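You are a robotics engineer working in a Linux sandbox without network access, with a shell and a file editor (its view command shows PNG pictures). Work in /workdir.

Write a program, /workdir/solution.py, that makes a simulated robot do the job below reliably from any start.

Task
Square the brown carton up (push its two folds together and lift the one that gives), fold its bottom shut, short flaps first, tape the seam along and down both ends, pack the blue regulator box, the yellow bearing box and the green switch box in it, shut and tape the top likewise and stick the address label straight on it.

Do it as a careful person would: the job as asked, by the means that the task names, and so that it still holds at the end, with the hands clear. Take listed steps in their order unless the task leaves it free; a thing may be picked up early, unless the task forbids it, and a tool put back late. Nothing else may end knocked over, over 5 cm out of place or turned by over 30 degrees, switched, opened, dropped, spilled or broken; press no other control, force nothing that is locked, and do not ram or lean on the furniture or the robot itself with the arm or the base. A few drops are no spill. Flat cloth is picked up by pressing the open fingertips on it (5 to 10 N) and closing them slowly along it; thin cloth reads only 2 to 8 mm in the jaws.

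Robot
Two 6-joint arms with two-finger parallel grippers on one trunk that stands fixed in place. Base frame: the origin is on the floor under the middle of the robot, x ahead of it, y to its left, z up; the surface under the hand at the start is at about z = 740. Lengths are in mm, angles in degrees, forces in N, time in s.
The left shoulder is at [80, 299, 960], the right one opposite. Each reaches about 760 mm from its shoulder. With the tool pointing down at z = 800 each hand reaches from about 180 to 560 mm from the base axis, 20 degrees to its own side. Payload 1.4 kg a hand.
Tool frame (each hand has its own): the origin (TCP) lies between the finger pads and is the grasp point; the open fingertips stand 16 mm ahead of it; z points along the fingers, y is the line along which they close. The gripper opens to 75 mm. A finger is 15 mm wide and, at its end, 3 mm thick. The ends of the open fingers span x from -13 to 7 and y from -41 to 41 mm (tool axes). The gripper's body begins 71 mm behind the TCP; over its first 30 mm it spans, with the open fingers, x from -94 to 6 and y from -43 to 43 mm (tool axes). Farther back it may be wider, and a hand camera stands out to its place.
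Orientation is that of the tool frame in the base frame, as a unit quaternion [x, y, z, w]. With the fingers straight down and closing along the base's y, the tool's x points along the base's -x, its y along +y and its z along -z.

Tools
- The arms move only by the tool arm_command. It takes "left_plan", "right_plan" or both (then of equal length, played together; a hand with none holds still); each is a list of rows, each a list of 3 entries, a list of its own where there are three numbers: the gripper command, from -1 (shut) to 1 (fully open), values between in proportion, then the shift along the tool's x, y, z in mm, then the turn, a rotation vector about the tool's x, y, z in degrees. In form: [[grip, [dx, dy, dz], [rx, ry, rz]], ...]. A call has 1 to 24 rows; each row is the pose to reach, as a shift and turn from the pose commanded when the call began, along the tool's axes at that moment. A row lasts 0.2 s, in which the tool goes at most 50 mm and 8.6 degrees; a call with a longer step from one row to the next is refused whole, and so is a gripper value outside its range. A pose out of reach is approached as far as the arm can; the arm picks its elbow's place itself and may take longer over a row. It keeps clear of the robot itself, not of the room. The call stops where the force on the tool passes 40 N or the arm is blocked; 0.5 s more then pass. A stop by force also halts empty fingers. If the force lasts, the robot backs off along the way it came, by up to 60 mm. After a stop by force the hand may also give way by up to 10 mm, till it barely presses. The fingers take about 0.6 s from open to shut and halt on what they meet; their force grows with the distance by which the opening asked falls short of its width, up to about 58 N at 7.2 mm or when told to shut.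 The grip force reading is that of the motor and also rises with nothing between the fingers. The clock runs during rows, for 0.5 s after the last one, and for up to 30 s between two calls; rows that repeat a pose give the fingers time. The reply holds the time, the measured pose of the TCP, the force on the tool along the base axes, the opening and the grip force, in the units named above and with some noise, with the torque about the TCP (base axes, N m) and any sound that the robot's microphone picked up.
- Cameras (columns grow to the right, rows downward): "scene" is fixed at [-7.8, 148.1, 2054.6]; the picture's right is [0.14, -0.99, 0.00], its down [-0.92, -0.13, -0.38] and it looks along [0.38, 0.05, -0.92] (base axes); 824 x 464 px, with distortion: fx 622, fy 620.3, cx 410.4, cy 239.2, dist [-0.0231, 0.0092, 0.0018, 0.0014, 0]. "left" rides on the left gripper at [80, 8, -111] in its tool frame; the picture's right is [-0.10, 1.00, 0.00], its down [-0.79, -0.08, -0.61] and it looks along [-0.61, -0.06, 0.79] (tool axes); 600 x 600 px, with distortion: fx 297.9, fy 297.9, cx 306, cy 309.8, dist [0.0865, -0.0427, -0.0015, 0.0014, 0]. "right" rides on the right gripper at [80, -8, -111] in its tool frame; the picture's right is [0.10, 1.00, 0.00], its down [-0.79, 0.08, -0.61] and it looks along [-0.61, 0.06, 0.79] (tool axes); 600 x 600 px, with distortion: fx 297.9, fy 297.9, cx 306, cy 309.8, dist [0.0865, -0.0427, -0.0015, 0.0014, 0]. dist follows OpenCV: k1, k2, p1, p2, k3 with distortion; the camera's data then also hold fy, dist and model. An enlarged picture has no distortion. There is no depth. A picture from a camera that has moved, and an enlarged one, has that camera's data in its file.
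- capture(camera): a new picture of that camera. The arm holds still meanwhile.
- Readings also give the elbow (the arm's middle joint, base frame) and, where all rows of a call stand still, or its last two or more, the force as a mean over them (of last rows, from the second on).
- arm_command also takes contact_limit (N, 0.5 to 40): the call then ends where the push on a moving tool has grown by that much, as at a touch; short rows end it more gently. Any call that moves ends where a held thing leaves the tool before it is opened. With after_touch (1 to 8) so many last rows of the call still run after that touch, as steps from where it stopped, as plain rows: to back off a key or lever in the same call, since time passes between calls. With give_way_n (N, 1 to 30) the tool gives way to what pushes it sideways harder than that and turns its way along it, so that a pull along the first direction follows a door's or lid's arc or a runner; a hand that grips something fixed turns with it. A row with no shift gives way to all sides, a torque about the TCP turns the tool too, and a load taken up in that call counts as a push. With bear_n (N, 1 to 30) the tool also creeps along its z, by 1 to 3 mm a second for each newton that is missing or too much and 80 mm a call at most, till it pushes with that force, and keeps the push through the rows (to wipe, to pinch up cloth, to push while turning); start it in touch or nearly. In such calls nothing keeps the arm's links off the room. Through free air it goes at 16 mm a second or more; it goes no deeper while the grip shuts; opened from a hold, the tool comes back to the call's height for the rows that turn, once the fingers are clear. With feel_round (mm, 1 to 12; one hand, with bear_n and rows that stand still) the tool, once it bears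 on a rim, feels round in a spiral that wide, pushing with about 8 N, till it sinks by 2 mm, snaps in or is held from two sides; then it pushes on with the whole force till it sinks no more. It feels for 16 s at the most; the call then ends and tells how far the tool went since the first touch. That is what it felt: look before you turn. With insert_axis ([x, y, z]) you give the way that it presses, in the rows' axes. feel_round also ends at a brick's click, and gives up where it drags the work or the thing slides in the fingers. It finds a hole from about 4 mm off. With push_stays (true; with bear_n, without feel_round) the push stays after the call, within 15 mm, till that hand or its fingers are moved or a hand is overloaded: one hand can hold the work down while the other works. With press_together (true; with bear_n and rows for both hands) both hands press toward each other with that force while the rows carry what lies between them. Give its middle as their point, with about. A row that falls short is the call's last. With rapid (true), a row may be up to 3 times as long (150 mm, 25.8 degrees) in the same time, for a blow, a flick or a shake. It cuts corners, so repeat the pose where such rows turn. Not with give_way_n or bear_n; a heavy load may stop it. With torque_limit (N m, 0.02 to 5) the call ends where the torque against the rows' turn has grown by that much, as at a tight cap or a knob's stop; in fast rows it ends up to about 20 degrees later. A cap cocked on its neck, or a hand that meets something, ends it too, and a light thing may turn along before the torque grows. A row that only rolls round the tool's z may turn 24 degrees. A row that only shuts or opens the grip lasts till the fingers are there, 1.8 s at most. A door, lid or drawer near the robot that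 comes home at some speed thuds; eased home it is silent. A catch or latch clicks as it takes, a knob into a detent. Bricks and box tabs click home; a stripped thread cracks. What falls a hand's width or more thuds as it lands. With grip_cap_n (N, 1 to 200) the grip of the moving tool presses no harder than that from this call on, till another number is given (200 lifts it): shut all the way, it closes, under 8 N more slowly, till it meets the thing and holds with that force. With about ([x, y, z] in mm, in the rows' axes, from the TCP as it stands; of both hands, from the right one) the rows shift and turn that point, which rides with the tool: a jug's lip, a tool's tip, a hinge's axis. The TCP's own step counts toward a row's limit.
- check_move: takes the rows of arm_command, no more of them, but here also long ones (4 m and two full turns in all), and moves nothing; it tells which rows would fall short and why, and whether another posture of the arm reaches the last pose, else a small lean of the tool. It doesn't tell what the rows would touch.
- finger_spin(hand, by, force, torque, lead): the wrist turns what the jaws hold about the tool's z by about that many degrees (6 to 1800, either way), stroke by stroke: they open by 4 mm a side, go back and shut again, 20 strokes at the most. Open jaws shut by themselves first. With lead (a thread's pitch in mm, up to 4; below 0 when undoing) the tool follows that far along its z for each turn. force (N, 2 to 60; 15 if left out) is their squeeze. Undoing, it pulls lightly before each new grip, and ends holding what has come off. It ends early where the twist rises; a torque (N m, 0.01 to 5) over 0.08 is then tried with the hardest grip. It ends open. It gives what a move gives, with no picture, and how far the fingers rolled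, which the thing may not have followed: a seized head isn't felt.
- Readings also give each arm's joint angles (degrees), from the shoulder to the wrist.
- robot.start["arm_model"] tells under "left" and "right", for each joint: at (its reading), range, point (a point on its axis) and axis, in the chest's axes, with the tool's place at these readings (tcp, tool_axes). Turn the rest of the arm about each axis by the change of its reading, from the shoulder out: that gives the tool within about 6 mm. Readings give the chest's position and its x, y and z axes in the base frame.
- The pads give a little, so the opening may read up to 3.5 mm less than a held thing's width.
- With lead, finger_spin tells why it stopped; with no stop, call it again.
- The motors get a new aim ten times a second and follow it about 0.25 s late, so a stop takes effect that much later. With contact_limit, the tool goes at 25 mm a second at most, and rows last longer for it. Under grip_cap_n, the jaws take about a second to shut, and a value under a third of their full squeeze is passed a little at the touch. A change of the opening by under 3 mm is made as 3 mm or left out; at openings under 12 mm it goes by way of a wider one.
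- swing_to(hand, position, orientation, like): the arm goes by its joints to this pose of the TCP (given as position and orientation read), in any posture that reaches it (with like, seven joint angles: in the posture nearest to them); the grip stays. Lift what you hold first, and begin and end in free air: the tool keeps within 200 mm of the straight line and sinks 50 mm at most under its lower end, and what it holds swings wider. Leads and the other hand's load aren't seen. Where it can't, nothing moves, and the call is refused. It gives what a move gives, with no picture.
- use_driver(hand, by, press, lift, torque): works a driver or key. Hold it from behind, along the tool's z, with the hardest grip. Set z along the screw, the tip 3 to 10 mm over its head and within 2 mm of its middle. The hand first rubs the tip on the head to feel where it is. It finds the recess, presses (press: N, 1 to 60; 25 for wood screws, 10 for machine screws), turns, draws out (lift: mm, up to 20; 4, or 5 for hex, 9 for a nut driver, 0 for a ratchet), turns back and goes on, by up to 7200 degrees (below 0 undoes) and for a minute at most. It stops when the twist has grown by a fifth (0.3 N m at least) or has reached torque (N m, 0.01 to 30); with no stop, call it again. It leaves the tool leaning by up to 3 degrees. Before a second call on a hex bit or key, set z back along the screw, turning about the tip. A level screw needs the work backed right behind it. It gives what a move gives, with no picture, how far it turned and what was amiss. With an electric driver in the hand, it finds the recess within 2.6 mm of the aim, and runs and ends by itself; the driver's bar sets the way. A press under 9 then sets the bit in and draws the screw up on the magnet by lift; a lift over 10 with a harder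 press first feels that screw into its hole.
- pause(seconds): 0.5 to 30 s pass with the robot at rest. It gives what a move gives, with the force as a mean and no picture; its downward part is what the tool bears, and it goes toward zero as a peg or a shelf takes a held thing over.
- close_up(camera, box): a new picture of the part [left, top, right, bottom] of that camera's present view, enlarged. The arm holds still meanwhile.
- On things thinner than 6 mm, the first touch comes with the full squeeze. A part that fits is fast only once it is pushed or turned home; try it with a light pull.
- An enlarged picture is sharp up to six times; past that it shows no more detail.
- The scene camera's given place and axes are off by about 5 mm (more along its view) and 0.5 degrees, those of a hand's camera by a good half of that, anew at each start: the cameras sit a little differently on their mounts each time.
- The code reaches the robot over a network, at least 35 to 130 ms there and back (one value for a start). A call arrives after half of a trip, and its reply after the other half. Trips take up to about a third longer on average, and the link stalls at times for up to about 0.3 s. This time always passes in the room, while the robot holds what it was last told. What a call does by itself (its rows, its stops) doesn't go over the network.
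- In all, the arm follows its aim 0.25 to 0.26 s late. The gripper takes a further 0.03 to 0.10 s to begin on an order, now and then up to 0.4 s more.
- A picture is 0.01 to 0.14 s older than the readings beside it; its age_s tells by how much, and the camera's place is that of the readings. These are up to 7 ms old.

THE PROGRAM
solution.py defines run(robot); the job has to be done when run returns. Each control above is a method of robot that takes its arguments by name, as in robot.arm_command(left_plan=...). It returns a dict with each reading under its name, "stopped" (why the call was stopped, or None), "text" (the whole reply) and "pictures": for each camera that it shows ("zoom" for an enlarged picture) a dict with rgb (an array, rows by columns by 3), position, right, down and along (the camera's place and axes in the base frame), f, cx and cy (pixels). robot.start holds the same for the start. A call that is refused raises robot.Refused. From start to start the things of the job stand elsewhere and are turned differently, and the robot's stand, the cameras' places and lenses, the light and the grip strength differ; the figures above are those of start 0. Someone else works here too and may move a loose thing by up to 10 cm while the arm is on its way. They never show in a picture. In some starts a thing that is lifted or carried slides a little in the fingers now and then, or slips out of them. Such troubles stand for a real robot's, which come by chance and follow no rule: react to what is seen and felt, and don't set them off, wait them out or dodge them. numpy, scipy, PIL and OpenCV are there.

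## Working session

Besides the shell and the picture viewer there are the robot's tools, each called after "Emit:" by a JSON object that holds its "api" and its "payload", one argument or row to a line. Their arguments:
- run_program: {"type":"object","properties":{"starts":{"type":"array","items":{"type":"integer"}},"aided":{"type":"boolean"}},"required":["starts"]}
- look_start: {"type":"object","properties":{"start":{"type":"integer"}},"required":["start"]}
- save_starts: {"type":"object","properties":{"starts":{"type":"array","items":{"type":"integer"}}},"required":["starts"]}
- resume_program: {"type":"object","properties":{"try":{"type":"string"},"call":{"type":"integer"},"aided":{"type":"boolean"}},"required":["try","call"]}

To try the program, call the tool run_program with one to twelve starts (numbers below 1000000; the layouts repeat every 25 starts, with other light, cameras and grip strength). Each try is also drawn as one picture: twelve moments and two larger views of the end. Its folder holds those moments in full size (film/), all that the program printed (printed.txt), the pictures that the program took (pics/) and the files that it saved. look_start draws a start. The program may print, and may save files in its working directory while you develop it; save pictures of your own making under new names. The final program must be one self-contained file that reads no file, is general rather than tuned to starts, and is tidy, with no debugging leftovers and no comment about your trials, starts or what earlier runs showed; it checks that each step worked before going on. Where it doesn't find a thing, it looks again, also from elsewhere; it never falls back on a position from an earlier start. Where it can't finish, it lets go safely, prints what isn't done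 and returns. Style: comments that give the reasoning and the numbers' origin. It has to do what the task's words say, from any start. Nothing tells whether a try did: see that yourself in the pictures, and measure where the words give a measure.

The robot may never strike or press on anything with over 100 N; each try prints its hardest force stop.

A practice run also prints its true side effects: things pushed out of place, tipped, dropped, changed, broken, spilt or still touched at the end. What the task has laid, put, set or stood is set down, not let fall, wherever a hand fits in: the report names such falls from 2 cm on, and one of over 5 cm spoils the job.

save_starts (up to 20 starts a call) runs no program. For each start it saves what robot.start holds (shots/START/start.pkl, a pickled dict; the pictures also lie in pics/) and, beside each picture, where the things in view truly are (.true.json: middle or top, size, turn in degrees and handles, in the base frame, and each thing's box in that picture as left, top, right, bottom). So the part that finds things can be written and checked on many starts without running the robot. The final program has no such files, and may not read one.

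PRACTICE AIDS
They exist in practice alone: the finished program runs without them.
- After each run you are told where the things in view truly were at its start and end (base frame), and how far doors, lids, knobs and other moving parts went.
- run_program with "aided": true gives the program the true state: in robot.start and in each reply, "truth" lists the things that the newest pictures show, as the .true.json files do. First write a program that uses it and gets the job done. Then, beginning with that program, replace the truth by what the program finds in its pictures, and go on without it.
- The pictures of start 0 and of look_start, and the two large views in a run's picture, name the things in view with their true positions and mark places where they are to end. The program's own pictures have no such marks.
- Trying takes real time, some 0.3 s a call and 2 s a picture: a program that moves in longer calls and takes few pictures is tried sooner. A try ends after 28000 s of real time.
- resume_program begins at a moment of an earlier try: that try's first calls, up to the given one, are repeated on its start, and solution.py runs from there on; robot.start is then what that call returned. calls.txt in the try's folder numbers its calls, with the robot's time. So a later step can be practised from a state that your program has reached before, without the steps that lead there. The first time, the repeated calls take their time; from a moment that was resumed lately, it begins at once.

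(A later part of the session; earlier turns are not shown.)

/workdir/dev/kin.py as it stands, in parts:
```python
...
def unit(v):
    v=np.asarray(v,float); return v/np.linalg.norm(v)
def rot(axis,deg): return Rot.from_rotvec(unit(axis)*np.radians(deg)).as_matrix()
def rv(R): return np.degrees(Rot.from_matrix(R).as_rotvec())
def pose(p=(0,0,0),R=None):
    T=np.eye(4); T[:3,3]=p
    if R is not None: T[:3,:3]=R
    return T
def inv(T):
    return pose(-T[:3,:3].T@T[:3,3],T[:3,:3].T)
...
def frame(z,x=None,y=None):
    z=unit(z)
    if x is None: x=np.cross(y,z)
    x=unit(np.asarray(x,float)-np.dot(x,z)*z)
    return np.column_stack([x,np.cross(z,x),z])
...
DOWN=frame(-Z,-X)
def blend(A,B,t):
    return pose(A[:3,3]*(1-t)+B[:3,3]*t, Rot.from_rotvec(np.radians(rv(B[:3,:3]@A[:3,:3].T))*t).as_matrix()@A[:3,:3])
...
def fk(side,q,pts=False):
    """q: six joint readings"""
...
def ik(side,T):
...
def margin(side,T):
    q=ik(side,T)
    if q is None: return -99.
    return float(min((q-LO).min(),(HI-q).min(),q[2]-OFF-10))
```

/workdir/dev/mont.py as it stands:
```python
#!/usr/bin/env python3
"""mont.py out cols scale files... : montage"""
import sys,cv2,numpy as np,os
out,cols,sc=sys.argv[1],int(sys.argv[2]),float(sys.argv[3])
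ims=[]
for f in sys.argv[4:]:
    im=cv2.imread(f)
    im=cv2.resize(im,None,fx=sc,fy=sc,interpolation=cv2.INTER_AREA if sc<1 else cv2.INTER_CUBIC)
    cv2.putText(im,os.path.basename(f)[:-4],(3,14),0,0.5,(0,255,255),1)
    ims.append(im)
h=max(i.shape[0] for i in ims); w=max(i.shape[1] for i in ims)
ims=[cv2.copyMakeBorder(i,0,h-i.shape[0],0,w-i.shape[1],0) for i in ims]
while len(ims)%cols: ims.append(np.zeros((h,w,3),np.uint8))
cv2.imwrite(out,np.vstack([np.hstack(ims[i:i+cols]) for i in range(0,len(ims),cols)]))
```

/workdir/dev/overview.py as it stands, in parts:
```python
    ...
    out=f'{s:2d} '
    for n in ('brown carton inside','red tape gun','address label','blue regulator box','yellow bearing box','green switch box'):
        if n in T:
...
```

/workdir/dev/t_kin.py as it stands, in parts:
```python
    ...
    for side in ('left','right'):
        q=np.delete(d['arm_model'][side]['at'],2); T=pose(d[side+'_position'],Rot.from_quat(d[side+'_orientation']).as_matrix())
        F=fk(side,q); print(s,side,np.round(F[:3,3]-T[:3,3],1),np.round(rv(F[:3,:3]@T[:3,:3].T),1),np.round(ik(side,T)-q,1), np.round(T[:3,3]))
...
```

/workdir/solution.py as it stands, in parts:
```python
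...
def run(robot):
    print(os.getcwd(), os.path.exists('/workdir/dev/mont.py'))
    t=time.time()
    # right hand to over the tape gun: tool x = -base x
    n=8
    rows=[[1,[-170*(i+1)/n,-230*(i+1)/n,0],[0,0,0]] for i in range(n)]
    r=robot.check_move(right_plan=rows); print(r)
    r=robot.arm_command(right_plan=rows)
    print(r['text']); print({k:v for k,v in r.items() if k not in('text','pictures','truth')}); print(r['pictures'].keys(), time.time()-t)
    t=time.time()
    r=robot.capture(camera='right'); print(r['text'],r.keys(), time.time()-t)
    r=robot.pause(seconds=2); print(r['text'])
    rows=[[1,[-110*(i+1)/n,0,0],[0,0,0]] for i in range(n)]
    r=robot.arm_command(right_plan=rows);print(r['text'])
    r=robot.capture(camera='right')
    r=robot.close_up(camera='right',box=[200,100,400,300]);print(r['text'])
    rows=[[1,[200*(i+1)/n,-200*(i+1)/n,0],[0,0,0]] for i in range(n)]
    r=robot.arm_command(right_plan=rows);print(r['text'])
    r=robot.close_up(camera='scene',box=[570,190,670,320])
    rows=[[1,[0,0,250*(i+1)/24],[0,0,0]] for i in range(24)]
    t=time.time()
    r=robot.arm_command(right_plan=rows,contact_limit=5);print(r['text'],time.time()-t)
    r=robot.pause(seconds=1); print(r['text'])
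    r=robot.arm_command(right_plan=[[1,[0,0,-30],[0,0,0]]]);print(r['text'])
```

```bash
cd /workdir; cat > dev/lab.py <<'E'
"""dev harness for experiments"""
import pickle,os,copy,glob,cv2,re
from kin import *
np.set_printoptions(precision=1,suppress=True,linewidth=160)
SIDES=('left','right')
def project(cam,P):
    d=np.asarray(P,float)-cam['position']; z=d@cam['along']; x=d@cam['right']/z; y=d@cam['down']/z
    if 'dist' in cam:
        k1,k2,p1,p2,k3=cam['dist']; r2=x*x+y*y; k=1+r2*(k1+r2*(k2+r2*k3))
        x,y=x*k+2*p1*x*y+p2*(r2+2*x*x),y*k+p1*(r2+2*y*y)+2*p2*x*y
    return np.stack([cam['f']*x+cam['cx'],cam.get('fy',cam['f'])*y+cam['cy']],-1)
def ray(cam,uv):
    uv=np.asarray(uv,float); K=np.array([[cam['f'],0,cam['cx']],[0,cam.get('fy',cam['f']),cam['cy']],[0,0,1.]])
    n=cv2.undistortPoints(uv.reshape(-1,1,2),K,np.asarray(cam.get('dist',np.zeros(5)),float)).reshape(uv.shape)
    return n[...,:1]*cam['right']+n[...,1:]*cam['down']+cam['along']
def on_plane(cam,uv,z):
    d=ray(cam,uv); return cam['position']+d*((z-cam['position'][2])/d[...,2:])
class Lab:
    def __init__(s,robot,resume=False):
        s.robot=robot; s.r=robot.start; s.n=0; s.v={}; s.log=open('log.txt','w',buffering=1); s.states={}; s.hist=[]
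        if 'arm_model' in robot.start and robot.start['t']==0:
            s.cmd={k:s.read(k) for k in SIDES}; s.grip={k:1. for k in SIDES}
            s.scene={k:v for k,v in robot.start['pictures']['scene'].items() if k!='rgb'}; s.T={}
        else:
            key=(robot.start['t'],)
            for f in sorted(glob.glob('/workdir/runs/*/states.pkl'),reverse=True):
                st=pickle.load(open(f,'rb'))
                c=[v for v in st.values() if abs(v['t']-key[0])<.06 and all(np.linalg.norm(np.array(v['pos'][k])-robot.start[k+'_position'])<1 for k in SIDES)]
                if c: break
            c=c[-1]; s.cmd,s.grip,s.scene,s.T,s.v,s.n=c['cmd'],c['grip'],c['scene'],c['T'],c['v'],c['n']
            s.p('resumed from',f,s.n)
        s.note(robot.start)
    def p(s,*a): print(*a,file=s.log)
    def note(s,r):
        for t in r.get('truth') or []: s.T[t['name'].replace('brown carton ','')]=t
    def read(s,k): return pose(s.r[k+'_position'],Rot.from_quat(s.r[k+'_orientation']).as_matrix())
    def force(s,k): return np.array(s.r.get(k+'_mean force',s.r[k+'_ft_force']))
    def q(s,k): return np.delete(s.r[k+'_joint angles'],2)
    def call(s,name,**kw):
        r=getattr(s.robot,name)(**kw); s.n+=1; s.note(r)
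        if 'left_position' in r: s.r=r
        s.hist.append((s.n,name,kw,{k:v for k,v in r.items() if k!='pictures'},copy.deepcopy(s.cmd)))
        return r
    def mark(s,name=''):
        s.call('pause',seconds=.5)
        s.states[s.n]=copy.deepcopy(dict(t=s.r['t'],pos={k:s.r[k+'_position'] for k in SIDES},cmd=s.cmd,grip=s.grip,scene=s.scene,T=s.T,v=s.v,n=s.n))
        pickle.dump(s.states,open('states.pkl','wb')); pickle.dump(s.hist,open('hist.pkl','wb')); s.p('MARK',name,'call',s.n,'t',s.r['t'])
    def rows(s,paths,grips=None,**kw):
        """paths: side -> list of poses (one per row)"""
        n=max(len(p) for p in paths.values()); grips=grips or {}
        for i0 in range(0,n,24):
            i1=min(n,i0+24); plan={}; start=copy.deepcopy(s.cmd); seg={}
            for k,P in paths.items():
                P=list(P)+[P[-1]]*(n-len(P)); seg[k]=P[i0:i1]; g=grips.get(k,s.grip[k]); g=list(np.broadcast_to(g,(n,)))[i0:i1]
                D=[inv(s.cmd[k])@T for T in seg[k]]
                plan[k+'_plan']=[[float(gi),[round(float(v),2) for v in d[:3,3]],[round(float(v),3) for v in rv(d[:3,:3])]] for gi,d in zip(g,D)]
                s.grip[k]=g[-1]
            r=s.call('arm_command',**plan,**kw)
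            extra=[l for l in r['text'].split('\n') if not re.match(r'(left|right)_|t:|chest|(left|right) joints allow',l)]
            if extra: s.p('   !!',s.n,' / '.join(extra)[:400])
            loose=r['stopped'] or any('out of reach' in l for l in extra) or 'bear_n' in kw or 'give_way_n' in kw
            for k in paths:
                s.cmd[k]=seg[k][-1]
                if loose:
                    P=[start[k]]+seg[k]; M=s.read(k)
                    if max(np.abs(p-P[0]).max() for p in P)<1e-6 and 'bear_n' not in kw: continue
                    c=[blend(a,b,t) for a,b in zip(P,P[1:]) for t in np.linspace(0,1,11)]
                    e=[np.linalg.norm(T[:3,3]-M[:3,3])+3*np.linalg.norm(rv(T[:3,:3]@M[:3,:3].T)) for T in c]
                    s.cmd[k]=c[int(np.argmin(e))] if min(e)<20 and 'bear_n' not in kw else M
            if loose and (r['stopped'] or 'out of reach' in r['text']): return r['stopped'] or 'reach'
    def go(s,left=None,right=None,v=150,w=35,gl=None,gr=None,hold=0,**kw):
        """left/right: pose or list of poses, passed together"""
        way={k:([P] if isinstance(P,np.ndarray) else list(P)) for k,P in (('left',left),('right',right)) if P is not None}
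        m=max(len(p) for p in way.values()); paths={k:[] for k in way}; cur=dict(s.cmd)
        for j in range(m):
            nxt={k:P[min(j,len(P)-1)] for k,P in way.items()}
            n=int(np.ceil(max(max(np.linalg.norm(nxt[k][:3,3]-cur[k][:3,3])/(v*.2),np.linalg.norm(rv(nxt[k][:3,:3]@cur[k][:3,:3].T))/(w*.2),1e-3) for k in way)))
            for k in way: paths[k]+=[blend(cur[k],nxt[k],(i+1)/n) for i in range(n)]
            cur.update(nxt)
        for k in way:
            paths[k]+=[paths[k][-1]]*hold
            mg=[margin(k,T) for T in paths[k]]
            if min(mg)<0: i=int(np.argmin(mg)); s.p('   margin',k,round(min(mg)),paths[k][i][:3,3],ik(k,paths[k][i]))
        return s.rows(paths,{k:g for k,g in (('left',gl),('right',gr)) if g is not None},**kw)
    def jgo(s,left=None,right=None,w=35,**kw):
        """joint-space way"""
        way={k:P for k,P in (('left',left),('right',right)) if P is not None}
        a={k:ik(k,s.cmd[k]) for k in way}; b={k:ik(k,way[k]) for k in way}
        n=max(int(np.abs(a[k]-b[k]).max()/5)+1 for k in way)
        return s.go(**{k:[fk(k,a[k]+(b[k]-a[k])*(i+1)/n) for i in range(n-1)]+[way[k]] for k in way},v=220,w=40,**kw)
    def fingers(s,gl=None,gr=None,n=4,**kw):
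        return s.rows({k:[s.cmd[k]]*n for k,g in (('left',gl),('right',gr)) if g is not None},{k:g for k,g in (('left',gl),('right',gr)) if g is not None},**kw)
    def shift(s,k,d,R=None):
        return pose(s.cmd[k][:3,3]+d,s.cmd[k][:3,:3] if R is None else R@s.cmd[k][:3,:3])
    def show(s,tag='',sides=SIDES):
        s.p(f'{s.n} {tag}:',' | '.join(f"{k[0]} p{s.read(k)[:3,3]} e{s.read(k)[:3,3]-s.cmd[k][:3,3]} r{rv(s.read(k)[:3,:3]@s.cmd[k][:3,:3].T)} F{s.force(k)} o{s.r[k+'_opening']}" for k in sides))
    def carton(s,tag=''):
        ins=s.T.get('inside',{}); cur={t['name'].replace('brown carton ','') for t in s.r.get('truth',[])}
        s.p('     carton',tag,ins.get('top'),ins.get('yaw'),' '.join(f"{''.join(w[0] for w in k.split())}={t['now']:.0f}{'' if k in cur else '?'}" for k,t in sorted(s.T.items(),key=lambda kt:kt[0].split()[::-1]) if 'now' in t))
    def snap(s,name,camera='scene',centre=None,size=500,box=None):
        if centre is not None:
            cam=s.scene; c=project(cam,centre); h=size/2*cam['f']/((np.array(centre)-cam['position'])@cam['along'])
            box=[c[0]-h*824/464,c[1]-h,c[0]+h*824/464,c[1]+h]; box=[int(np.clip(b,0,m)) for b,m in zip(box,(824,464,824,464))]
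        r=s.call('close_up',camera=camera,box=box) if box else s.call('capture',camera=camera)
        p=list(r['pictures'].values())[0]; cv2.imwrite(f's{s.n:03d}_{name}.png',p['rgb'][...,::-1])
        pickle.dump(dict(cam={k:v for k,v in p.items() if k!='rgb'},r={k:v for k,v in s.r.items() if k!='pictures'},truth=r.get('truth')),open(f's{s.n:03d}_{name}.pkl','wb'))
        return p
def tip(p,R,d=(-3,0,16)):
    return pose(np.asarray(p,float)-R@d,R)
E
cat > dev/head.py <<'E'
import sys; sys.path.insert(0,'/workdir/dev')
from lab import *
E
cat > dev/last.sh <<'E'
#!/bin/bash
# last.sh [cols scale]: log and montage of the newest run
d=$(ls -d /workdir/runs/* | tail -1); echo $d; cat $d/log.txt | cut -c1-330; tail -5 $d/printed.txt
ls $d/s[0-9]*.png >/dev/null 2>&1 && /workdir/dev/mont.py /workdir/tmp/m.png ${1:-3} ${2:-0.6} $d/s[0-9]*.png
E
chmod +x dev/last.sh
cat dev/head.py - > solution.py <<'E'
def run(robot):
    s=Lab(robot)
    RL=rot(X,-45)@frame(-Z,Y)   # fingers side by side along the fold
    RL=rot(X,-50)@DOWN
    RR=rot(X,20)@frame(-Z,Y)
    s.p(RL[:,2],RR[:,2])
    s.go(left=tip((455,310,860),RL),right=tip((455,-130,860),RR),gl=-1,gr=0.5)
    s.go(left=tip((455,310,770),RL),right=tip((455,-130,770),RR)); s.show('above')
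    s.snap('above',centre=(455,90,780),size=450); s.snap('r','right'); s.snap('l','left')
    s.go(left=s.shift('left',-Z*50),v=15,contact_limit=6); s.show('L touch')
    s.go(right=s.shift('right',-Z*50),v=15,contact_limit=6); s.show('R touch')
    s.snap('r','right'); s.snap('l','left')
    s.mark('down')
    for i in range(5):
        s.go(left=s.shift('left',-Y*5),right=s.shift('right',Y*5),v=15); s.show('push'); s.carton()
    s.snap('push',centre=(455,90,780),size=450);s.snap('r','right'); s.snap('l','left')
    s.mark('pushed')
E
```

```text
(no output)
```

Emit:
{"api": "run_program", "payload": {
  "starts": [0],
  "aided": true
}}

```text
start 0: the program ran to its end; ended at 16 s after 19 calls; force stops 0; side effects: none; picture: runs/006_start0/film.png
truly, at the start (base frame, mm): blue regulator box middle [582.0, 418.0, 760.0], turned 102.0 degrees; brown carton inside top [410.0, 175.0, 828.0], turned -90.0 degrees; yellow bearing box middle [358.0, 490.0, 755.0], turned -133.0 degrees; green switch box middle [677.0, 339.0, 757.0], turned 87.0 degrees; address label middle [690.0, -60.0, 815.0], turned -90.0 degrees; brown carton back bottom flap middle [361.0, 5.0, 752.0], turned to 0.0 degrees (shut 90.0, open 0.0); brown carton back wall middle [455.0, 5.0, 752.0], turned to 178.0 degrees (shut 90.0, open 0.0); brown carton left bottom flap middle [365.0, 210.0, 749.0], turned to 0.0 degrees (shut 90.0, open 0.0); brown carton front bottom flap middle [361.0, 175.0, 742.0], turned to 0.0 degrees (shut 90.0, open 0.0); brown carton left wall middle [455.0, 210.0, 749.0], turned to 2.0 degrees (shut 90.0, open 0.0); brown carton back top flap middle [549.0, 5.0, 752.0], turned to 0.0 degrees (shut 90.0, open 0.0); red tape gun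 middle [499.0, -246.0, 769.0], turned 10.0 degrees; brown carton left top flap middle [545.0, 210.0, 749.0], turned to 0.0 degrees (shut 90.0, open 0.0); brown carton front top flap middle [549.0, 175.0, 742.0], turned to 0.0 degrees (shut 90.0, open 0.0)
truly, at the end (base frame, mm): brown carton middle [455.0, 175.0, 742.0], turned -90.0 degrees; blue regulator box middle [582.0, 418.0, 760.0], turned 102.0 degrees; brown carton inside top [410.0, 175.0, 828.0], turned -90.0 degrees; yellow bearing box middle [358.0, 490.0, 755.0], turned -133.0 degrees; green switch box middle [677.0, 339.0, 757.0], turned 87.0 degrees; address label middle [690.0, -60.0, 815.0], turned -90.0 degrees; brown carton left wall middle [455.0, 210.0, 749.0], turned to 2.0 degrees (shut 90.0, open 0.0); brown carton left bottom flap middle [365.0, 210.0, 749.0], turned to 0.0 degrees (shut 90.0, open 0.0); brown carton back wall middle [455.0, 5.0, 752.0], turned to 178.0 degrees (shut 90.0, open 0.0); brown carton left top flap middle [545.0, 210.0, 749.0], turned to 0.0 degrees (shut 90.0, open 0.0); red tape gun middle [499.0, -246.0, 769.0], turned 10.0 degrees; brown carton back top flap middle [549.0, 5.0, 752.0], turned to 0.0 degrees (shut 90.0, open 0.0); brown carton front bottom flap middle [361.0, 175.0, 742.0], turned to 0.0 degrees (shut 90.0, open 0.0); brown carton back bottom flap middle [361.0, 5.0, 752.0], turned to 0.0 degrees (shut 90.0, open 0.0); brown carton front top flap middle [549.0, 175.0, 742.0], turned to 0.0 degrees (shut 90.0, open 0.0); label feeder middle [716.0, -60.0, 777.0], turned -90.0 degrees
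truly, parts that move: brown carton back bottom flap turns from 90 (shut) to 0 (open) degrees: 0 at the start, 0 to 0 on the way, 0 at the end; brown carton back wall turns from 90 (shut) to 0 (open) degrees: 178 at the start, 178 to 178 on the way, 178 at the end; brown carton left bottom flap turns from 90 (shut) to 0 (open) degrees: 0 at the start, 0 to 0 on the way, 0 at the end; brown carton front bottom flap turns from 90 (shut) to 0 (open) degrees: 0 at the start, 0 to 0 on the way, 0 at the end; brown carton left wall turns from 90 (shut) to 0 (open) degrees: 2 at the start, 2 to 2 on the way, 2 at the end; brown carton back top flap turns from 90 (shut) to 0 (open) degrees: 0 at the start, 0 to 0 on the way, 0 at the end; brown carton left top flap turns from 90 (shut) to 0 (open) degrees: 0 at the start, 0 to 0 on the way, 0 at the end; brown carton front top flap turns from 90 (shut) to 0 (open) degrees: 0 at the start, 0 to 0 on the way, 0 at the end
```

```bash
/workdir/dev/last.sh 3 0.7
```

```text
/workdir/runs/006_start0
[ 0.  -0.8 -0.6] [ 0.   0.3 -0.9]
2 above: l p[454.8 323.3 786.5] e[2.8 1.  6.2] r[ 0.8 -0.7 -0.3] F[1.9 1.1 2.1] o0.0 | r p[ 459.7 -133.   791.1] e[ 4.7 -0.3  5. ] r[-0.5 -0.9  0.3] F[-0.8  0.   1.9] o56.1
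   !! 6 stopped in row 5 (left hand): the force on the tool changed by as much as was asked; the commanded pose now lies on the row's line, as far along as the tool got
6 L touch: l p[451.  322.  775.2] e[-1.  -0.3 -0.1] r[ 0.5  0.2 -0.4] F[-0.2  0.5  0.4] o0.0 | r p[ 459.6 -132.9  791.4] e[ 4.6 -0.2  5.3] r[-0.5 -0.9  0.3] F[-0.6 -0.3  0.7] o56.1
   !! 7 stopped in row 7 (right hand): the force on the tool changed by as much as was asked; the commanded pose now lies on the row's line, as far along as the tool got
7 R touch: l p[450.9 321.8 775.1] e[-1.1 -0.5 -0.2] r[ 0.5  0.2 -0.4] F[-0.1  0.7  0.2] o0.0 | r p[ 462.2 -131.5  786.5] e[7.2 1.2 0.4] r[-0.1 -1.4  0.5] F[-0.4  0.5  0.3] o56.1
MARK down call 10 t 10.1
11 push: l p[449.1 319.1 772.1] e[-2.9  1.8 -3.2] r[ 0.5  0.6 -0.3] F[ 3.3  2.9 -1.1] o0.0 | r p[ 462.2 -129.2  786.5] e[ 7.2 -1.5  0.4] r[-0.  -1.5  0.3] F[-0.6 -0.6 -0.2] o56.1
     carton  [410.0, 175.0, 828.0] -90.0 bbf=0 fbf=0 lbf=0 btf=0 ftf=0 ltf=0 bw=178 lw=2
12 push: l p[448.3 314.6 769.9] e[-3.7  2.3 -5.4] r[ 0.6  0.9 -0.4] F[ 3.4  4.5 -1. ] o0.0 | r p[ 461.2 -123.   786.6] e[ 6.2 -0.3  0.5] r[-0.  -1.3  0.4] F[-1.1 -1.1  0.6] o56.1
     carton  [410.0, 175.0, 828.0] -90.0 bbf=0 fbf=0 lbf=0 btf=0 ftf=0 ltf=0 bw=178 lw=2
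13 push: l p[448.  310.3 768.8] e[-4.   3.  -6.5] r[ 0.7  1.  -0.5] F[ 4.8  1.9 -2.6] o0.0 | r p[ 460.9 -118.8  786.7] e[ 5.9 -1.1  0.6] r[ 0.1 -1.5  0.4] F[-0.8 -1.7  1.3] o56.1
     carton  [410.0, 175.0, 828.0] -90.0 bbf=0 fbf=0 lbf=0 btf=0 ftf=0 ltf=0 bw=178 lw=2
14 push: l p[447.9 304.6 768.8] e[-4.1  2.3 -6.5] r[ 0.7  1.  -0.5] F[ 5.1  3.1 -1.9] o0.0 | r p[ 459.7 -113.5  786.7] e[ 4.7 -0.8  0.6] r[ 0.1 -1.3  0.4] F[-2.3 -1.7  0.6] o56.1
     carton  [410.0, 175.0, 828.0] -90.0 bbf=0 fbf=0 lbf=0 btf=0 ftf=0 ltf=0 bw=178 lw=2
15 push: l p[448.1 299.6 768.3] e[-3.9  2.3 -7. ] r[ 0.8  1.  -0.5] F[ 4.3  1.8 -1.9] o0.0 | r p[ 460.  -108.4  788. ] e[ 5.  -0.7  1.9] r[ 0.1 -1.3  0.3] F[-3.  -1.  -0.2] o56.1
     carton  [410.0, 175.0, 828.0] -90.0 bbf=0 fbf=0 lbf=0 btf=0 ftf=0 ltf=0 bw=178 lw=2
MARK pushed call 19 t 16.5
```

View /workdir/tmp/m.png

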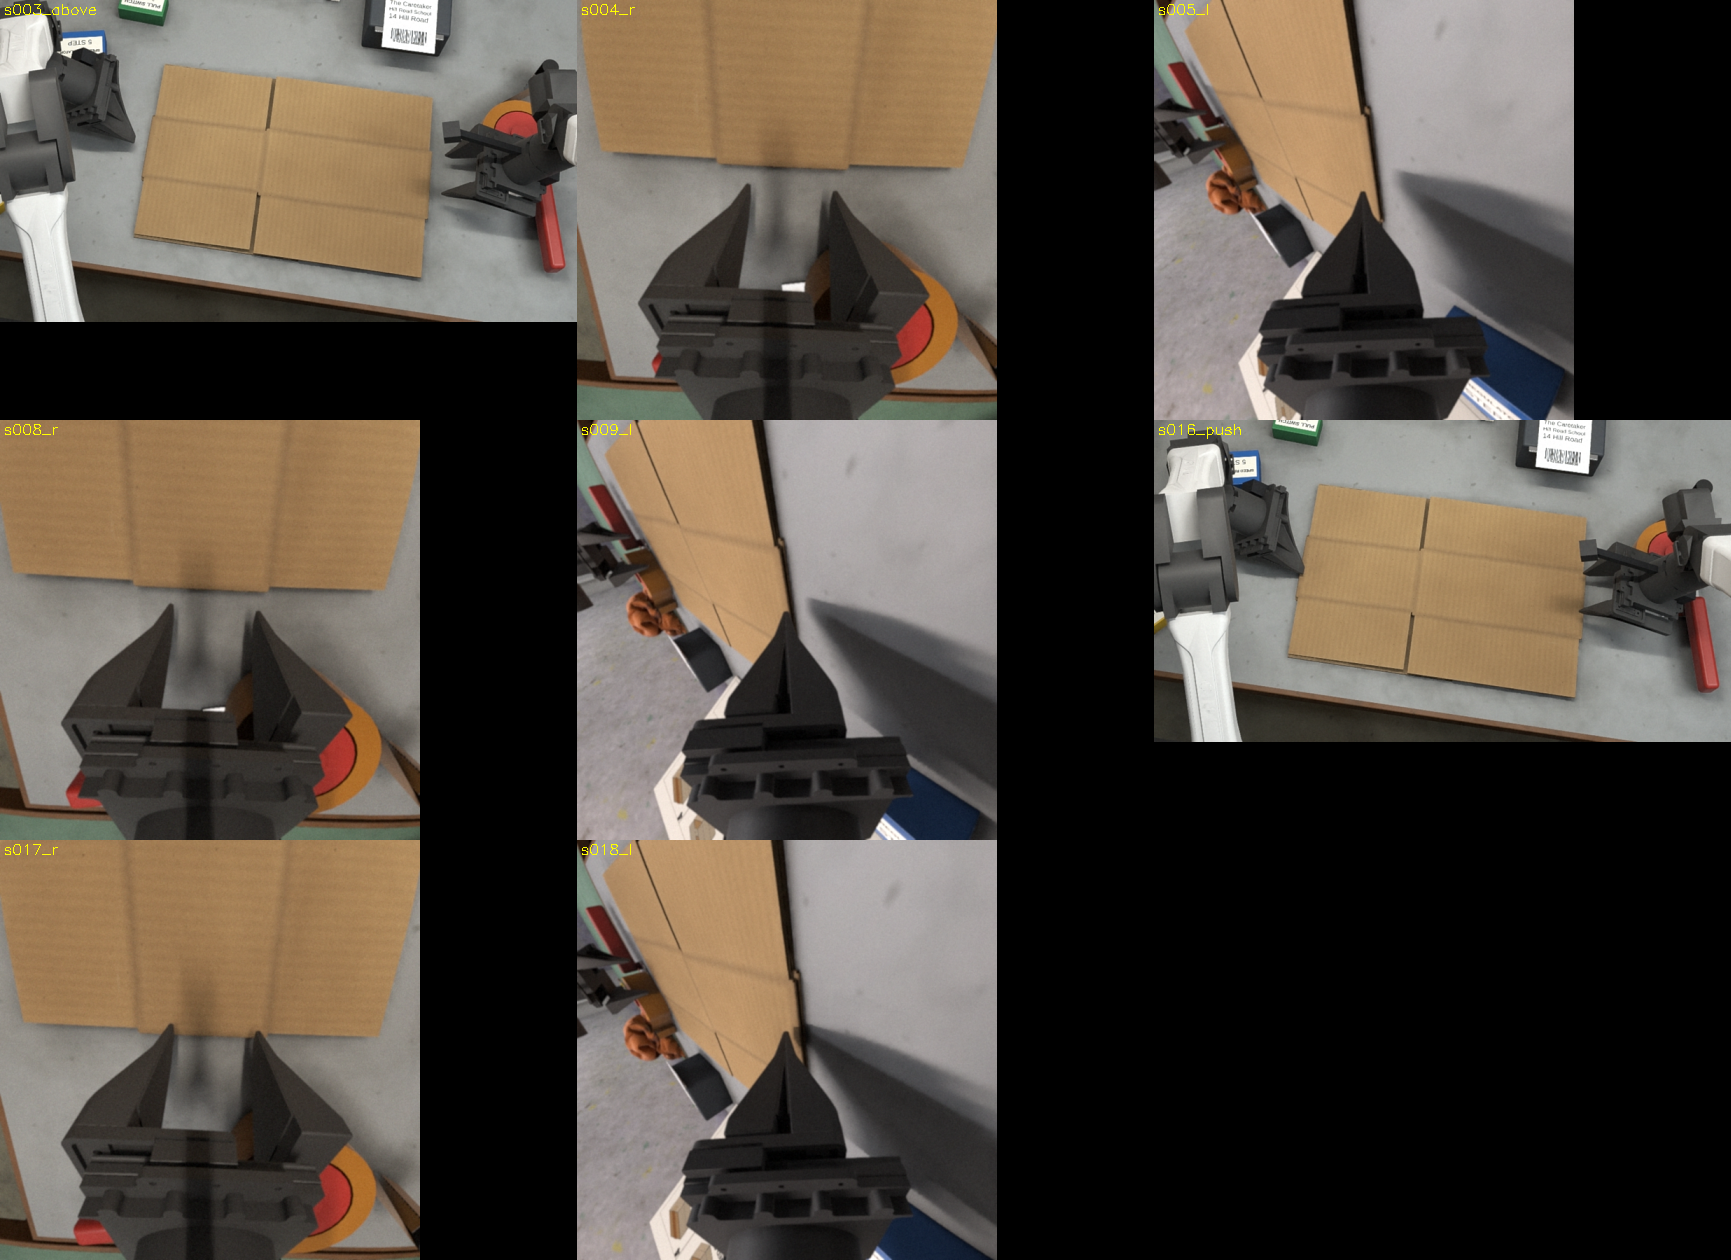

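```bash
cd /workdir; cat dev/head.py - > solution.py <<'E'
def run(robot):
    s=Lab(robot)
    RL=rot(X,-50)@DOWN
    RR=rot(X,20)@frame(-Z,Y)
    for z in (750,740,735,730,725):
        s.go(left=tip((455,310,z),RL),right=tip((455,-135,z),RR),v=30); s.show(f'z{z}')
    s.go(left=tip((455,310,737),RL),right=tip((455,-135,737),RR),v=30); s.show()
    s.mark('down')
    for i in range(4):
        s.go(left=s.shift('left',-Y*6),right=s.shift('right',Y*8),v=15); s.show('push'); s.carton()
    s.snap('r','right'); s.snap('l','left')
    s.mark('pushed')
    p0=at(s.cmd['right'],(-3,0,16))
    for a in (5,10,20,35,50,70,90):
        p=p0+170*np.array([0,1-np.cos(np.radians(a)),np.sin(np.radians(a))])
        s.go(right=tip(p,RR),v=40); s.show(f'a{a}',['right']); s.carton()
        if a in (20,90): s.snap('a',centre=(455,90,820),size=450)
    s.mark('up')
E
```

```text
(no output)
```

Emit:
{"api": "resume_program", "payload": {
  "try": "006_start0",
  "call": 10,
  "aided": true
}}

```text
start 0: the program ran to its end; ended at 34 s after 24 calls; force stops 0; side effects: none; picture: runs/007_start0/film.png
truly, at the start (base frame, mm): blue regulator box middle [582.0, 418.0, 760.0], turned 102.0 degrees; brown carton inside top [410.0, 175.0, 828.0], turned -90.0 degrees; yellow bearing box middle [358.0, 490.0, 755.0], turned -133.0 degrees; green switch box middle [677.0, 339.0, 757.0], turned 87.0 degrees; address label middle [690.0, -60.0, 815.0], turned -90.0 degrees; brown carton back bottom flap middle [361.0, 5.0, 752.0], turned to 0.0 degrees (shut 90.0, open 0.0); brown carton back wall middle [455.0, 5.0, 752.0], turned to 178.0 degrees (shut 90.0, open 0.0); brown carton left bottom flap middle [365.0, 210.0, 749.0], turned to 0.0 degrees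 (shut 90.0, open 0.0); brown carton front bottom flap middle [361.0, 175.0, 742.0], turned to 0.0 degrees (shut 90.0, open 0.0); brown carton left wall middle [455.0, 210.0, 749.0], turned to 2.0 degrees (shut 90.0, open 0.0); brown carton back top flap middle [549.0, 5.0, 752.0], turned to 0.0 degrees (shut 90.0, open 0.0); red tape gun middle [499.0, -246.0, 769.0], turned 10.0 degrees; brown carton left top flap middle [545.0, 210.0, 749.0], turned to 0.0 degrees (shut 90.0, open 0.0); brown carton front top flap middle [549.0, 175.0, 742.0], turned to 0.0 degrees (shut 90.0, open 0.0)
truly, at the end (base frame, mm): brown carton middle [455.0, 175.0, 742.0], turned -90.0 degrees; blue regulator box middle [582.0, 418.0, 760.0], turned 102.0 degrees; brown carton inside top [410.0, 175.0, 828.0], turned -90.0 degrees; yellow bearing box middle [358.0, 490.0, 755.0], turned -133.0 degrees; green switch box middle [677.0, 339.0, 757.0], turned 87.0 degrees; address label middle [690.0, -60.0, 815.0], turned -90.0 degrees; brown carton left wall middle [455.0, 210.0, 749.0], turned to 2.0 degrees (shut 90.0, open 0.0); brown carton left bottom flap middle [365.0, 210.0, 749.0], turned to 0.0 degrees (shut 90.0, open 0.0); brown carton left top flap middle [545.0, 210.0, 749.0], turned to 0.0 degrees (shut 90.0, open 0.0); brown carton front bottom flap middle [361.0, 175.0, 742.0], turned to 0.0 degrees (shut 90.0, open 0.0); brown carton back wall middle [455.0, 5.0, 752.0], turned to 178.0 degrees (shut 90.0, open 0.0); brown carton front top flap middle [549.0, 175.0, 742.0], turned to 0.0 degrees (shut 90.0, open 0.0); brown carton back top flap middle [549.0, 5.0, 752.0], turned to 0.0 degrees (shut 90.0, open 0.0); brown carton back bottom flap middle [361.0,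 5.0, 752.0], turned to 0.0 degrees (shut 90.0, open 0.0); red tape gun middle [513.0, -241.0, 769.0], turned 6.0 degrees; label feeder middle [716.0, -60.0, 777.0], turned -90.0 degrees
truly, parts that move: brown carton back bottom flap turns from 90 (shut) to 0 (open) degrees: 0 at the start, 0 to 0 on the way, 0 at the end; brown carton back wall turns from 90 (shut) to 0 (open) degrees: 178 at the start, 178 to 178 on the way, 178 at the end; brown carton left bottom flap turns from 90 (shut) to 0 (open) degrees: 0 at the start, 0 to 0 on the way, 0 at the end; brown carton front bottom flap turns from 90 (shut) to 0 (open) degrees: 0 at the start, 0 to 0 on the way, 0 at the end; brown carton left wall turns from 90 (shut) to 0 (open) degrees: 2 at the start, 2 to 2 on the way, 2 at the end; brown carton back top flap turns from 90 (shut) to 0 (open) degrees: 0 at the start, 0 to 0 on the way, 0 at the end; brown carton left top flap turns from 90 (shut) to 0 (open) degrees: 0 at the start, 0 to 0 on the way, 0 at the end; brown carton front top flap turns from 90 (shut) to 0 (open) degrees: 0 at the start, 0 to 0 on the way, 0 at the end
```

```bash
/workdir/dev/last.sh 2 0.6
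```

```text
/workdir/runs/007_start0
resumed from /workdir/runs/006_start0/states.pkl 10
11 z750: l p[451.1 322.  763.6] e[-0.9 -0.3  3.3] r[ 0.6  0.2 -0.4] F[-3.5 -3.   1.9] o0.0 | r p[ 465.7 -129.1  782.2] e[10.7  8.6 16.1] r[ 1.3 -2.7  1.2] F[-2.1  1.9  6.1] o55.8
12 z740: l p[450.7 321.7 755.8] e[-1.3 -0.6  5.5] r[ 0.5  0.3 -0.4] F[-2.5 -0.5  2.5] o0.0 | r p[ 470.5 -128.1  780.7] e[15.5  9.6 24.6] r[ 1.5 -4.   1.1] F[-4.6 -0.2 11.6] o55.8
13 z735: l p[450.8 321.8 755.5] e[-1.2 -0.5 10.2] r[ 0.5  0.5 -0.2] F[-5.4 -2.2  3.7] o0.0 | r p[ 472.1 -127.8  780.2] e[17.1  9.9 29.1] r[ 1.7 -4.4  1.4] F[-5.1  0.1 13.8] o55.8
14 z730: l p[451.5 321.1 755.3] e[-0.5 -1.2 15. ] r[ 0.2  0.7 -0.2] F[-5.2 -2.   6. ] o0.0 | r p[ 473.9 -128.   779.7] e[18.9  9.7 33.6] r[ 1.7 -4.7  1.3] F[-8.2 -0.8 15. ] o55.8
15 z725: l p[451.8 321.  754.9] e[-0.2 -1.3 19.6] r[-0.3  0.9  0.2] F[-4.6 -0.6  6.5] o0.0 | r p[ 480.4 -127.   779.3] e[25.4 10.7 38.2] r[ 1.9 -6.   1.3] F[-8.2 -0.1 16.7] o55.8
16 : l p[451.4 320.8 755.7] e[-0.6 -1.5  8.4] r[-0.4  1.   0.2] F[2.9 3.7 1.9] o0.0 | r p[ 480.4 -126.9  780.4] e[25.4 10.8 27.3] r[ 2.  -6.   1.3] F[-3.4  1.   9.1] o55.8
MARK down call 17 t 16.8
18 push: l p[451.  320.1 755.5] e[-1.   3.8  8.2] r[-0.1  0.7  0.6] F[3.1 5.9 0.9] o0.0 | r p[ 479.7 -124.6  780.3] e[24.7  5.1 27.2] r[ 2.  -6.   1.5] F[-3.4 -1.1  8.5] o55.8
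     carton  [410.0, 175.0, 828.0] -90.0 bbf=0 fbf=0 lbf=0 btf=0 ftf=0 ltf=0 bw=178 lw=2
19 push: l p[451.2 318.8 755.6] e[-0.8  8.5  8.3] r[0.1 0.5 1. ] F[3.6 5.9 2.2] o0.0 | r p[ 480.9 -121.4  778.8] e[25.9  0.3 25.7] r[ 0.8 -6.2  1. ] F[-2.9 -2.  10.2] o55.8
     carton  [410.0, 175.0, 828.0] -90.0 bbf=0 fbf=0 lbf=0 btf=0 ftf=0 ltf=0 bw=178 lw=2
20 push: l p[451.8 315.7 755.5] e[-0.2 11.4  8.2] r[0.6 0.3 1. ] F[4.1 6.9 2.8] o0.0 | r p[ 483.  -118.4  777.2] e[28.  -4.7 24.1] r[-0.3 -6.1 -0. ] F[-4.2 -2.8  8.2] o55.8
     carton  [410.0, 175.0, 828.0] -90.0 bbf=0 fbf=0 lbf=0 btf=0 ftf=0 ltf=0 bw=178 lw=2
21 push: l p[452.7 311.6 755.4] e[ 0.7 13.3  8.1] r[1.  0.1 1.1] F[3.8 7.  3.8] o0.0 | r p[ 485.2 -114.8  775.7] e[30.2 -9.1 22.6] r[-1.2 -6.1 -1. ] F[-4.3 -4.9  9. ] o55.8
     carton  [410.0, 175.0, 828.0] -90.0 bbf=0 fbf=0 lbf=0 btf=0 ftf=0 ltf=0 bw=178 lw=2
MARK pushed call 24 t 22.9
25 a5: r p[ 477.3 -106.1  776.6] e[22.3 -1.1  8.7] r[-0.5 -4.9  0.2] F[-1.5 -0.7  4.3] o56.1
     carton  [410.0, 175.0, 828.0] -90.0 bbf=0 fbf=0 lbf=0 btf=0 ftf=0 ltf=0 bw=178 lw=2
26 a10: r p[ 469.3 -103.9  777.8] e[14.3 -0.8 -4.8] r[-0.6 -3.   0.3] F[ 4.5 -0.1 -2.7] o56.1
     carton  [410.0, 175.0, 828.0] -90.0 bbf=0 fbf=0 lbf=0 btf=0 ftf=0 ltf=0 bw=178 lw=2
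27 a20: r p[458.6 -98.6 801.7] e[ 3.6 -3.2 -9.5] r[-1.1 -0.7  0.3] F[ 1.4 -0.1 -1.6] o56.1
     carton  [410.0, 175.0, 828.0] -90.0 bbf=0 fbf=0 lbf=0 btf=0 ftf=0 ltf=0 bw=178 lw=2
29 a35: r p[458.8 -77.3 841.4] e[ 3.8 -2.4 -9.2] r[-0.8 -0.7  0.2] F[-2.8 -0.4 -1.5] o56.1
     carton  [410.0, 175.0, 828.0] -90.0 bbf=0 fbf=0 lbf=0 btf=0 ftf=0 ltf=0 bw=178 lw=2
30 a50: r p[457.9 -47.2 872.9] e[  2.9  -2.3 -10.4] r[-0.4 -0.5  0.3] F[ 0.6 -0.6 -2. ] o56.1
     carton  [410.0, 175.0, 828.0] -90.0 bbf=0 fbf=0 lbf=0 btf=0 ftf=0 ltf=0 bw=178 lw=2
   margin right -1 [455.    6.2 912.8] [ 27.7  38.7  74.1  57.6  72.4 119.2]
31 a70: r p[459.4   3.4 915.3] e[ 4.4 -2.8  2.5] r[ 0.  -1.8  0.8] F[-4.7 -3.  -0.3] o56.1
     carton  [410.0, 175.0, 828.0] -90.0 bbf=0 fbf=0 lbf=0 btf=0 ftf=0 ltf=0 bw=178 lw=2
   margin right -8 [455.   64.3 923.1] [ 34.   45.8  59.6  63.   73.5 125.6]
   !! 32 right hand out of reach, approached as far as the arm can: row 1 (row 1: joint 6 at its end (1 is at the shoulder); short by 10.0 mm and 1.0 degrees)
32 a90: r p[459.4   3.4 915.4] e[ 4.4 -2.8  2.6] r[ 0.  -1.8  0.8] F[-3.7 -2.  -0.3] o56.1
     carton  [410.0, 175.0, 828.0] -90.0 bbf=0 fbf=0 lbf=0 btf=0 ftf=0 ltf=0 bw=178 lw=2
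MARK up call 34 t 34.1
```

View /workdir/tmp/m.png

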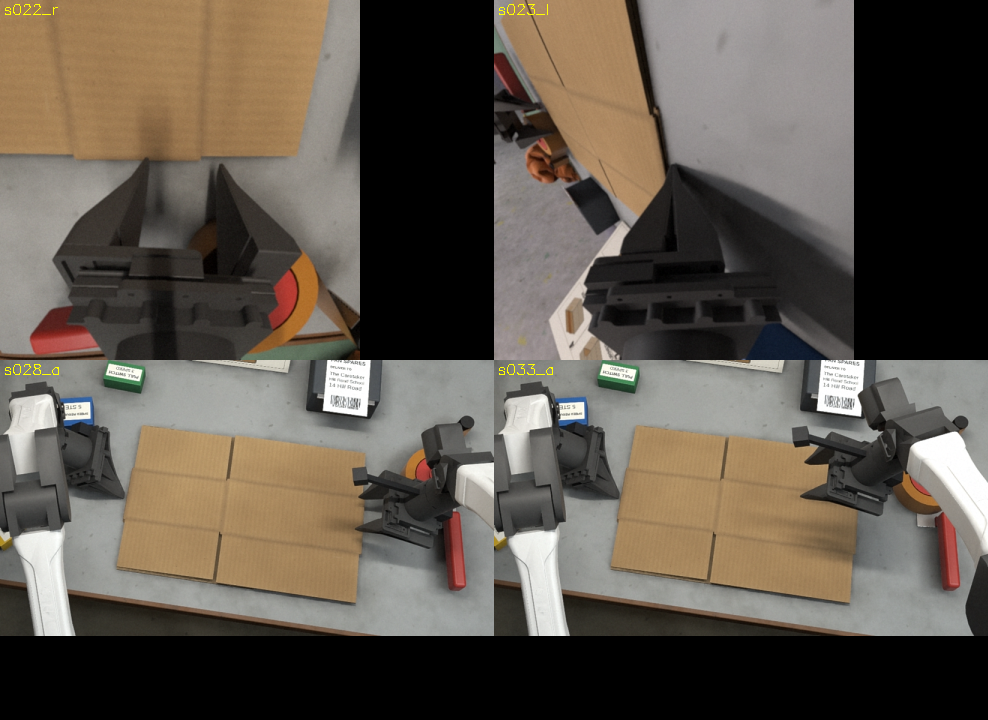

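```bash
cd /workdir; cat dev/head.py - > solution.py <<'E'
def run(robot):
    s=Lab(robot)
    rng=np.random.default_rng(1)
    s.jgo(left=pose((300,480,1000),DOWN),right=pose((300,-400,1000),DOWN))
    s.snap('carton',centre=(455,90,750),size=340)
    if abs(s.scene['position'][0]+7.8)<.1:
        p=np.array([450,-100,1000.]); v=unit(p-s.scene['position'])
        for nm,R in (('side',frame(np.cross(v,np.cross(Y,v)),y=v)),('side',frame(np.cross(v,np.cross(Y,v)),y=-v)),('front',frame(np.cross(v,np.cross(X,v)),x=v))):
            T=pose(p,R); s.p(nm,margin('right',T),ik('right',T))
            if margin('right',T)>0:
                s.jgo(right=T); s.snap('g'+nm,centre=at(T,(-10,0,-70)),size=260)
                if nm=='front': s.fingers(gr=-1); s.snap('g'+nm,centre=at(T,(-10,0,-70)),size=260); s.fingers(gr=1)
        s.jgo(right=pose((300,-400,1000),DOWN))
    for side,sg in (('right',-1),('left',1)):
        n=0
        while n<14:
            p=np.array([rng.uniform(280,600),90+sg*rng.uniform(-60,330),rng.uniform(930,1150)])
            R=Rot.random(random_state=rng.integers(1e9)).as_matrix(); T=pose(p,R)
            c=at(T,(80,0,-111)); al=R@[-.61,0,.79]; dn=R@[-.79,0,-.61]
            look=unit(al-0.45*dn)
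            if margin(side,T)<5 or look@unit(np.array([455,90,750])-c)<.97 or c[2]<930 or R[2,2]>.2 or at(T,(-44,0,-166))[0]<200: continue
            q0,q1=ik(side,s.cmd[side]),ik(side,T)
            if min(min(fk(side,q0+(q1-q0)*t)[2,3],at(fk(side,q0+(q1-q0)*t),(80,0,-111))[2]) for t in np.linspace(0,1,10))<900: continue
            s.jgo(**{side:T}); s.snap('cal',side); n+=1; s.show('',[side])
        s.jgo(**{side:pose((300,sg*450,1000),DOWN)})
    s.mark()
E
```

```text
(no output)
```

Emit:
{"api": "run_program", "payload": {
  "starts": [0,11]
}}

```text
start 0: the program ran to its end; ended at 155 s after 71 calls; force stops 0; side effects: none; picture: runs/008_start0/film.png
truly, at the start (base frame, mm): blue regulator box middle [582.0, 418.0, 760.0], turned 102.0 degrees; brown carton inside top [410.0, 175.0, 828.0], turned -90.0 degrees; yellow bearing box middle [358.0, 490.0, 755.0], turned -133.0 degrees; green switch box middle [677.0, 339.0, 757.0], turned 87.0 degrees; address label middle [690.0, -60.0, 815.0], turned -90.0 degrees; brown carton back bottom flap middle [361.0, 5.0, 752.0], turned to 0.0 degrees (shut 90.0, open 0.0); brown carton back wall middle [455.0, 5.0, 752.0], turned to 178.0 degrees (shut 90.0, open 0.0); brown carton left bottom flap middle [365.0, 210.0, 749.0], turned to 0.0 degrees (shut 90.0, open 0.0); brown carton front bottom flap middle [361.0, 175.0, 742.0], turned to 0.0 degrees (shut 90.0, open 0.0); brown carton left wall middle [455.0, 210.0, 749.0], turned to 2.0 degrees (shut 90.0, open 0.0); brown carton back top flap middle [549.0, 5.0, 752.0], turned to 0.0 degrees (shut 90.0, open 0.0); red tape gun middle [499.0, -246.0, 769.0], turned 10.0 degrees; brown carton left top flap middle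 [545.0, 210.0, 749.0], turned to 0.0 degrees (shut 90.0, open 0.0); brown carton front top flap middle [549.0, 175.0, 742.0], turned to 0.0 degrees (shut 90.0, open 0.0)
truly, at the end (base frame, mm): blue regulator box middle [582.0, 418.0, 760.0], turned 102.0 degrees; brown carton inside top [410.0, 175.0, 828.0], turned -90.0 degrees; yellow bearing box middle [358.0, 490.0, 755.0], turned -133.0 degrees; green switch box middle [677.0, 339.0, 757.0], turned 87.0 degrees; address label middle [690.0, -60.0, 815.0], turned -90.0 degrees; brown carton left bottom flap middle [365.0, 210.0, 749.0], turned to 0.0 degrees (shut 90.0, open 0.0); red tape gun middle [499.0, -246.0, 769.0], turned 10.0 degrees; brown carton left wall middle [455.0, 210.0, 749.0], turned to 2.0 degrees (shut 90.0, open 0.0); brown carton front bottom flap middle [361.0, 175.0, 742.0], turned to 0.0 degrees (shut 90.0, open 0.0); boxed table fan middle [505.0, 725.0, 820.0], turned -90.0 degrees; brown carton left top flap middle [545.0, 210.0, 749.0], turned to 0.0 degrees (shut 90.0, open 0.0)
truly, parts that move: brown carton back bottom flap turns from 90 (shut) to 0 (open) degrees: 0 at the start, 0 to 0 on the way, 0 at the end; brown carton back wall turns from 90 (shut) to 0 (open) degrees: 178 at the start, 178 to 178 on the way, 178 at the end; brown carton left bottom flap turns from 90 (shut) to 0 (open) degrees: 0 at the start, 0 to 0 on the way, 0 at the end; brown carton front bottom flap turns from 90 (shut) to 0 (open) degrees: 0 at the start, 0 to 0 on the way, 0 at the end; brown carton left wall turns from 90 (shut) to 0 (open) degrees: 2 at the start, 2 to 2 on the way, 2 at the end; brown carton back top flap turns from 90 (shut) to 0 (open) degrees: 0 at the start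, 0 to 0 on the way, 0 at the end; brown carton left top flap turns from 90 (shut) to 0 (open) degrees: 0 at the start, 0 to 0 on the way, 0 at the end; brown carton front top flap turns from 90 (shut) to 0 (open) degrees: 0 at the start, 0 to 0 on the way, 0 at the end

start 11: the program ran to its end; ended at 149 s after 68 calls; force stops 0; side effects: none; picture: runs/008_start11/film.png
truly, at the start (base frame, mm): brown carton middle [449.0, 219.0, 742.0], turned -73.0 degrees; blue regulator box middle [662.0, 455.0, 760.0], turned 147.0 degrees; brown carton inside top [406.0, 206.0, 828.0], turned -73.0 degrees; yellow bearing box middle [572.0, 426.0, 755.0], turned 93.0 degrees; green switch box middle [678.0, 338.0, 757.0], turned 36.0 degrees; address label middle [737.0, -72.0, 815.0], turned -65.0 degrees; brown carton back bottom flap middle [407.0, 29.0, 752.0], turned to 0.0 degrees (shut 90.0, open 0.0); brown carton right bottom flap middle [421.0, -4.0, 745.0], turned to -0.0 degrees (shut 90.0, open 0.0); brown carton front bottom flap middle [359.0, 192.0, 742.0], turned to 0.0 degrees (shut 90.0, open 0.0); brown carton left bottom flap middle [353.0, 227.0, 749.0], turned to 0.0 degrees (shut 90.0, open 0.0); brown carton back wall middle [497.0, 56.0, 752.0], turned to 178.0 degrees (shut 90.0, open 0.0); brown carton left wall middle [439.0, 252.0, 749.0], turned to 2.0 degrees (shut 90.0, open 0.0); brown carton left top flap middle [525.0, 278.0, 749.0], turned to 0.0 degrees (shut 90.0, open 0.0); brown carton front top flap middle [539.0, 245.0, 742.0], turned to 0.0 degrees (shut 90.0, open 0.0); brown carton back top flap middle [587.0, 82.0, 752.0], turned to 0.0 degrees (shut 90.0, open 0.0); red tape gun middle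 [505.0, -223.0, 769.0], turned 8.0 degrees
truly, at the end (base frame, mm): brown carton middle [449.0, 219.0, 742.0], turned -73.0 degrees; blue regulator box middle [662.0, 455.0, 760.0], turned 147.0 degrees; brown carton inside top [406.0, 206.0, 828.0], turned -73.0 degrees; yellow bearing box middle [572.0, 426.0, 755.0], turned 93.0 degrees; green switch box middle [678.0, 338.0, 757.0], turned 36.0 degrees; address label middle [737.0, -72.0, 815.0], turned -65.0 degrees; brown carton left bottom flap middle [353.0, 227.0, 749.0], turned to 0.0 degrees (shut 90.0, open 0.0); brown carton left wall middle [439.0, 252.0, 749.0], turned to 2.0 degrees (shut 90.0, open 0.0); brown carton front bottom flap middle [359.0, 192.0, 742.0], turned to 0.0 degrees (shut 90.0, open 0.0); brown carton left top flap middle [525.0, 278.0, 749.0], turned to 0.0 degrees (shut 90.0, open 0.0); red tape gun middle [505.0, -223.0, 769.0], turned 8.0 degrees; brown carton front top flap middle [539.0, 245.0, 742.0], turned to 0.0 degrees (shut 90.0, open 0.0); boxed table fan middle [555.0, 725.0, 820.0], turned -90.0 degrees
truly, parts that move: brown carton back bottom flap turns from 90 (shut) to 0 (open) degrees: 0 at the start, 0 to 0 on the way, 0 at the end; brown carton right bottom flap turns from 90 (shut) to 0 (open) degrees: -0 at the start, -0 to -0 on the way, -0 at the end; brown carton front bottom flap turns from 90 (shut) to 0 (open) degrees: 0 at the start, 0 to 0 on the way, 0 at the end; brown carton left bottom flap turns from 90 (shut) to 0 (open) degrees: 0 at the start, 0 to 0 on the way, 0 at the end; brown carton back wall turns from 90 (shut) to 0 (open) degrees: 178 at the start, 178 to 178 on the way, 178 at the end; brown carton left wall turns from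 90 (shut) to 0 (open) degrees: 2 at the start, 2 to 2 on the way, 2 at the end; brown carton left top flap turns from 90 (shut) to 0 (open) degrees: 0 at the start, 0 to 0 on the way, 0 at the end; brown carton front top flap turns from 90 (shut) to 0 (open) degrees: 0 at the start, 0 to 0 on the way, 0 at the end
```

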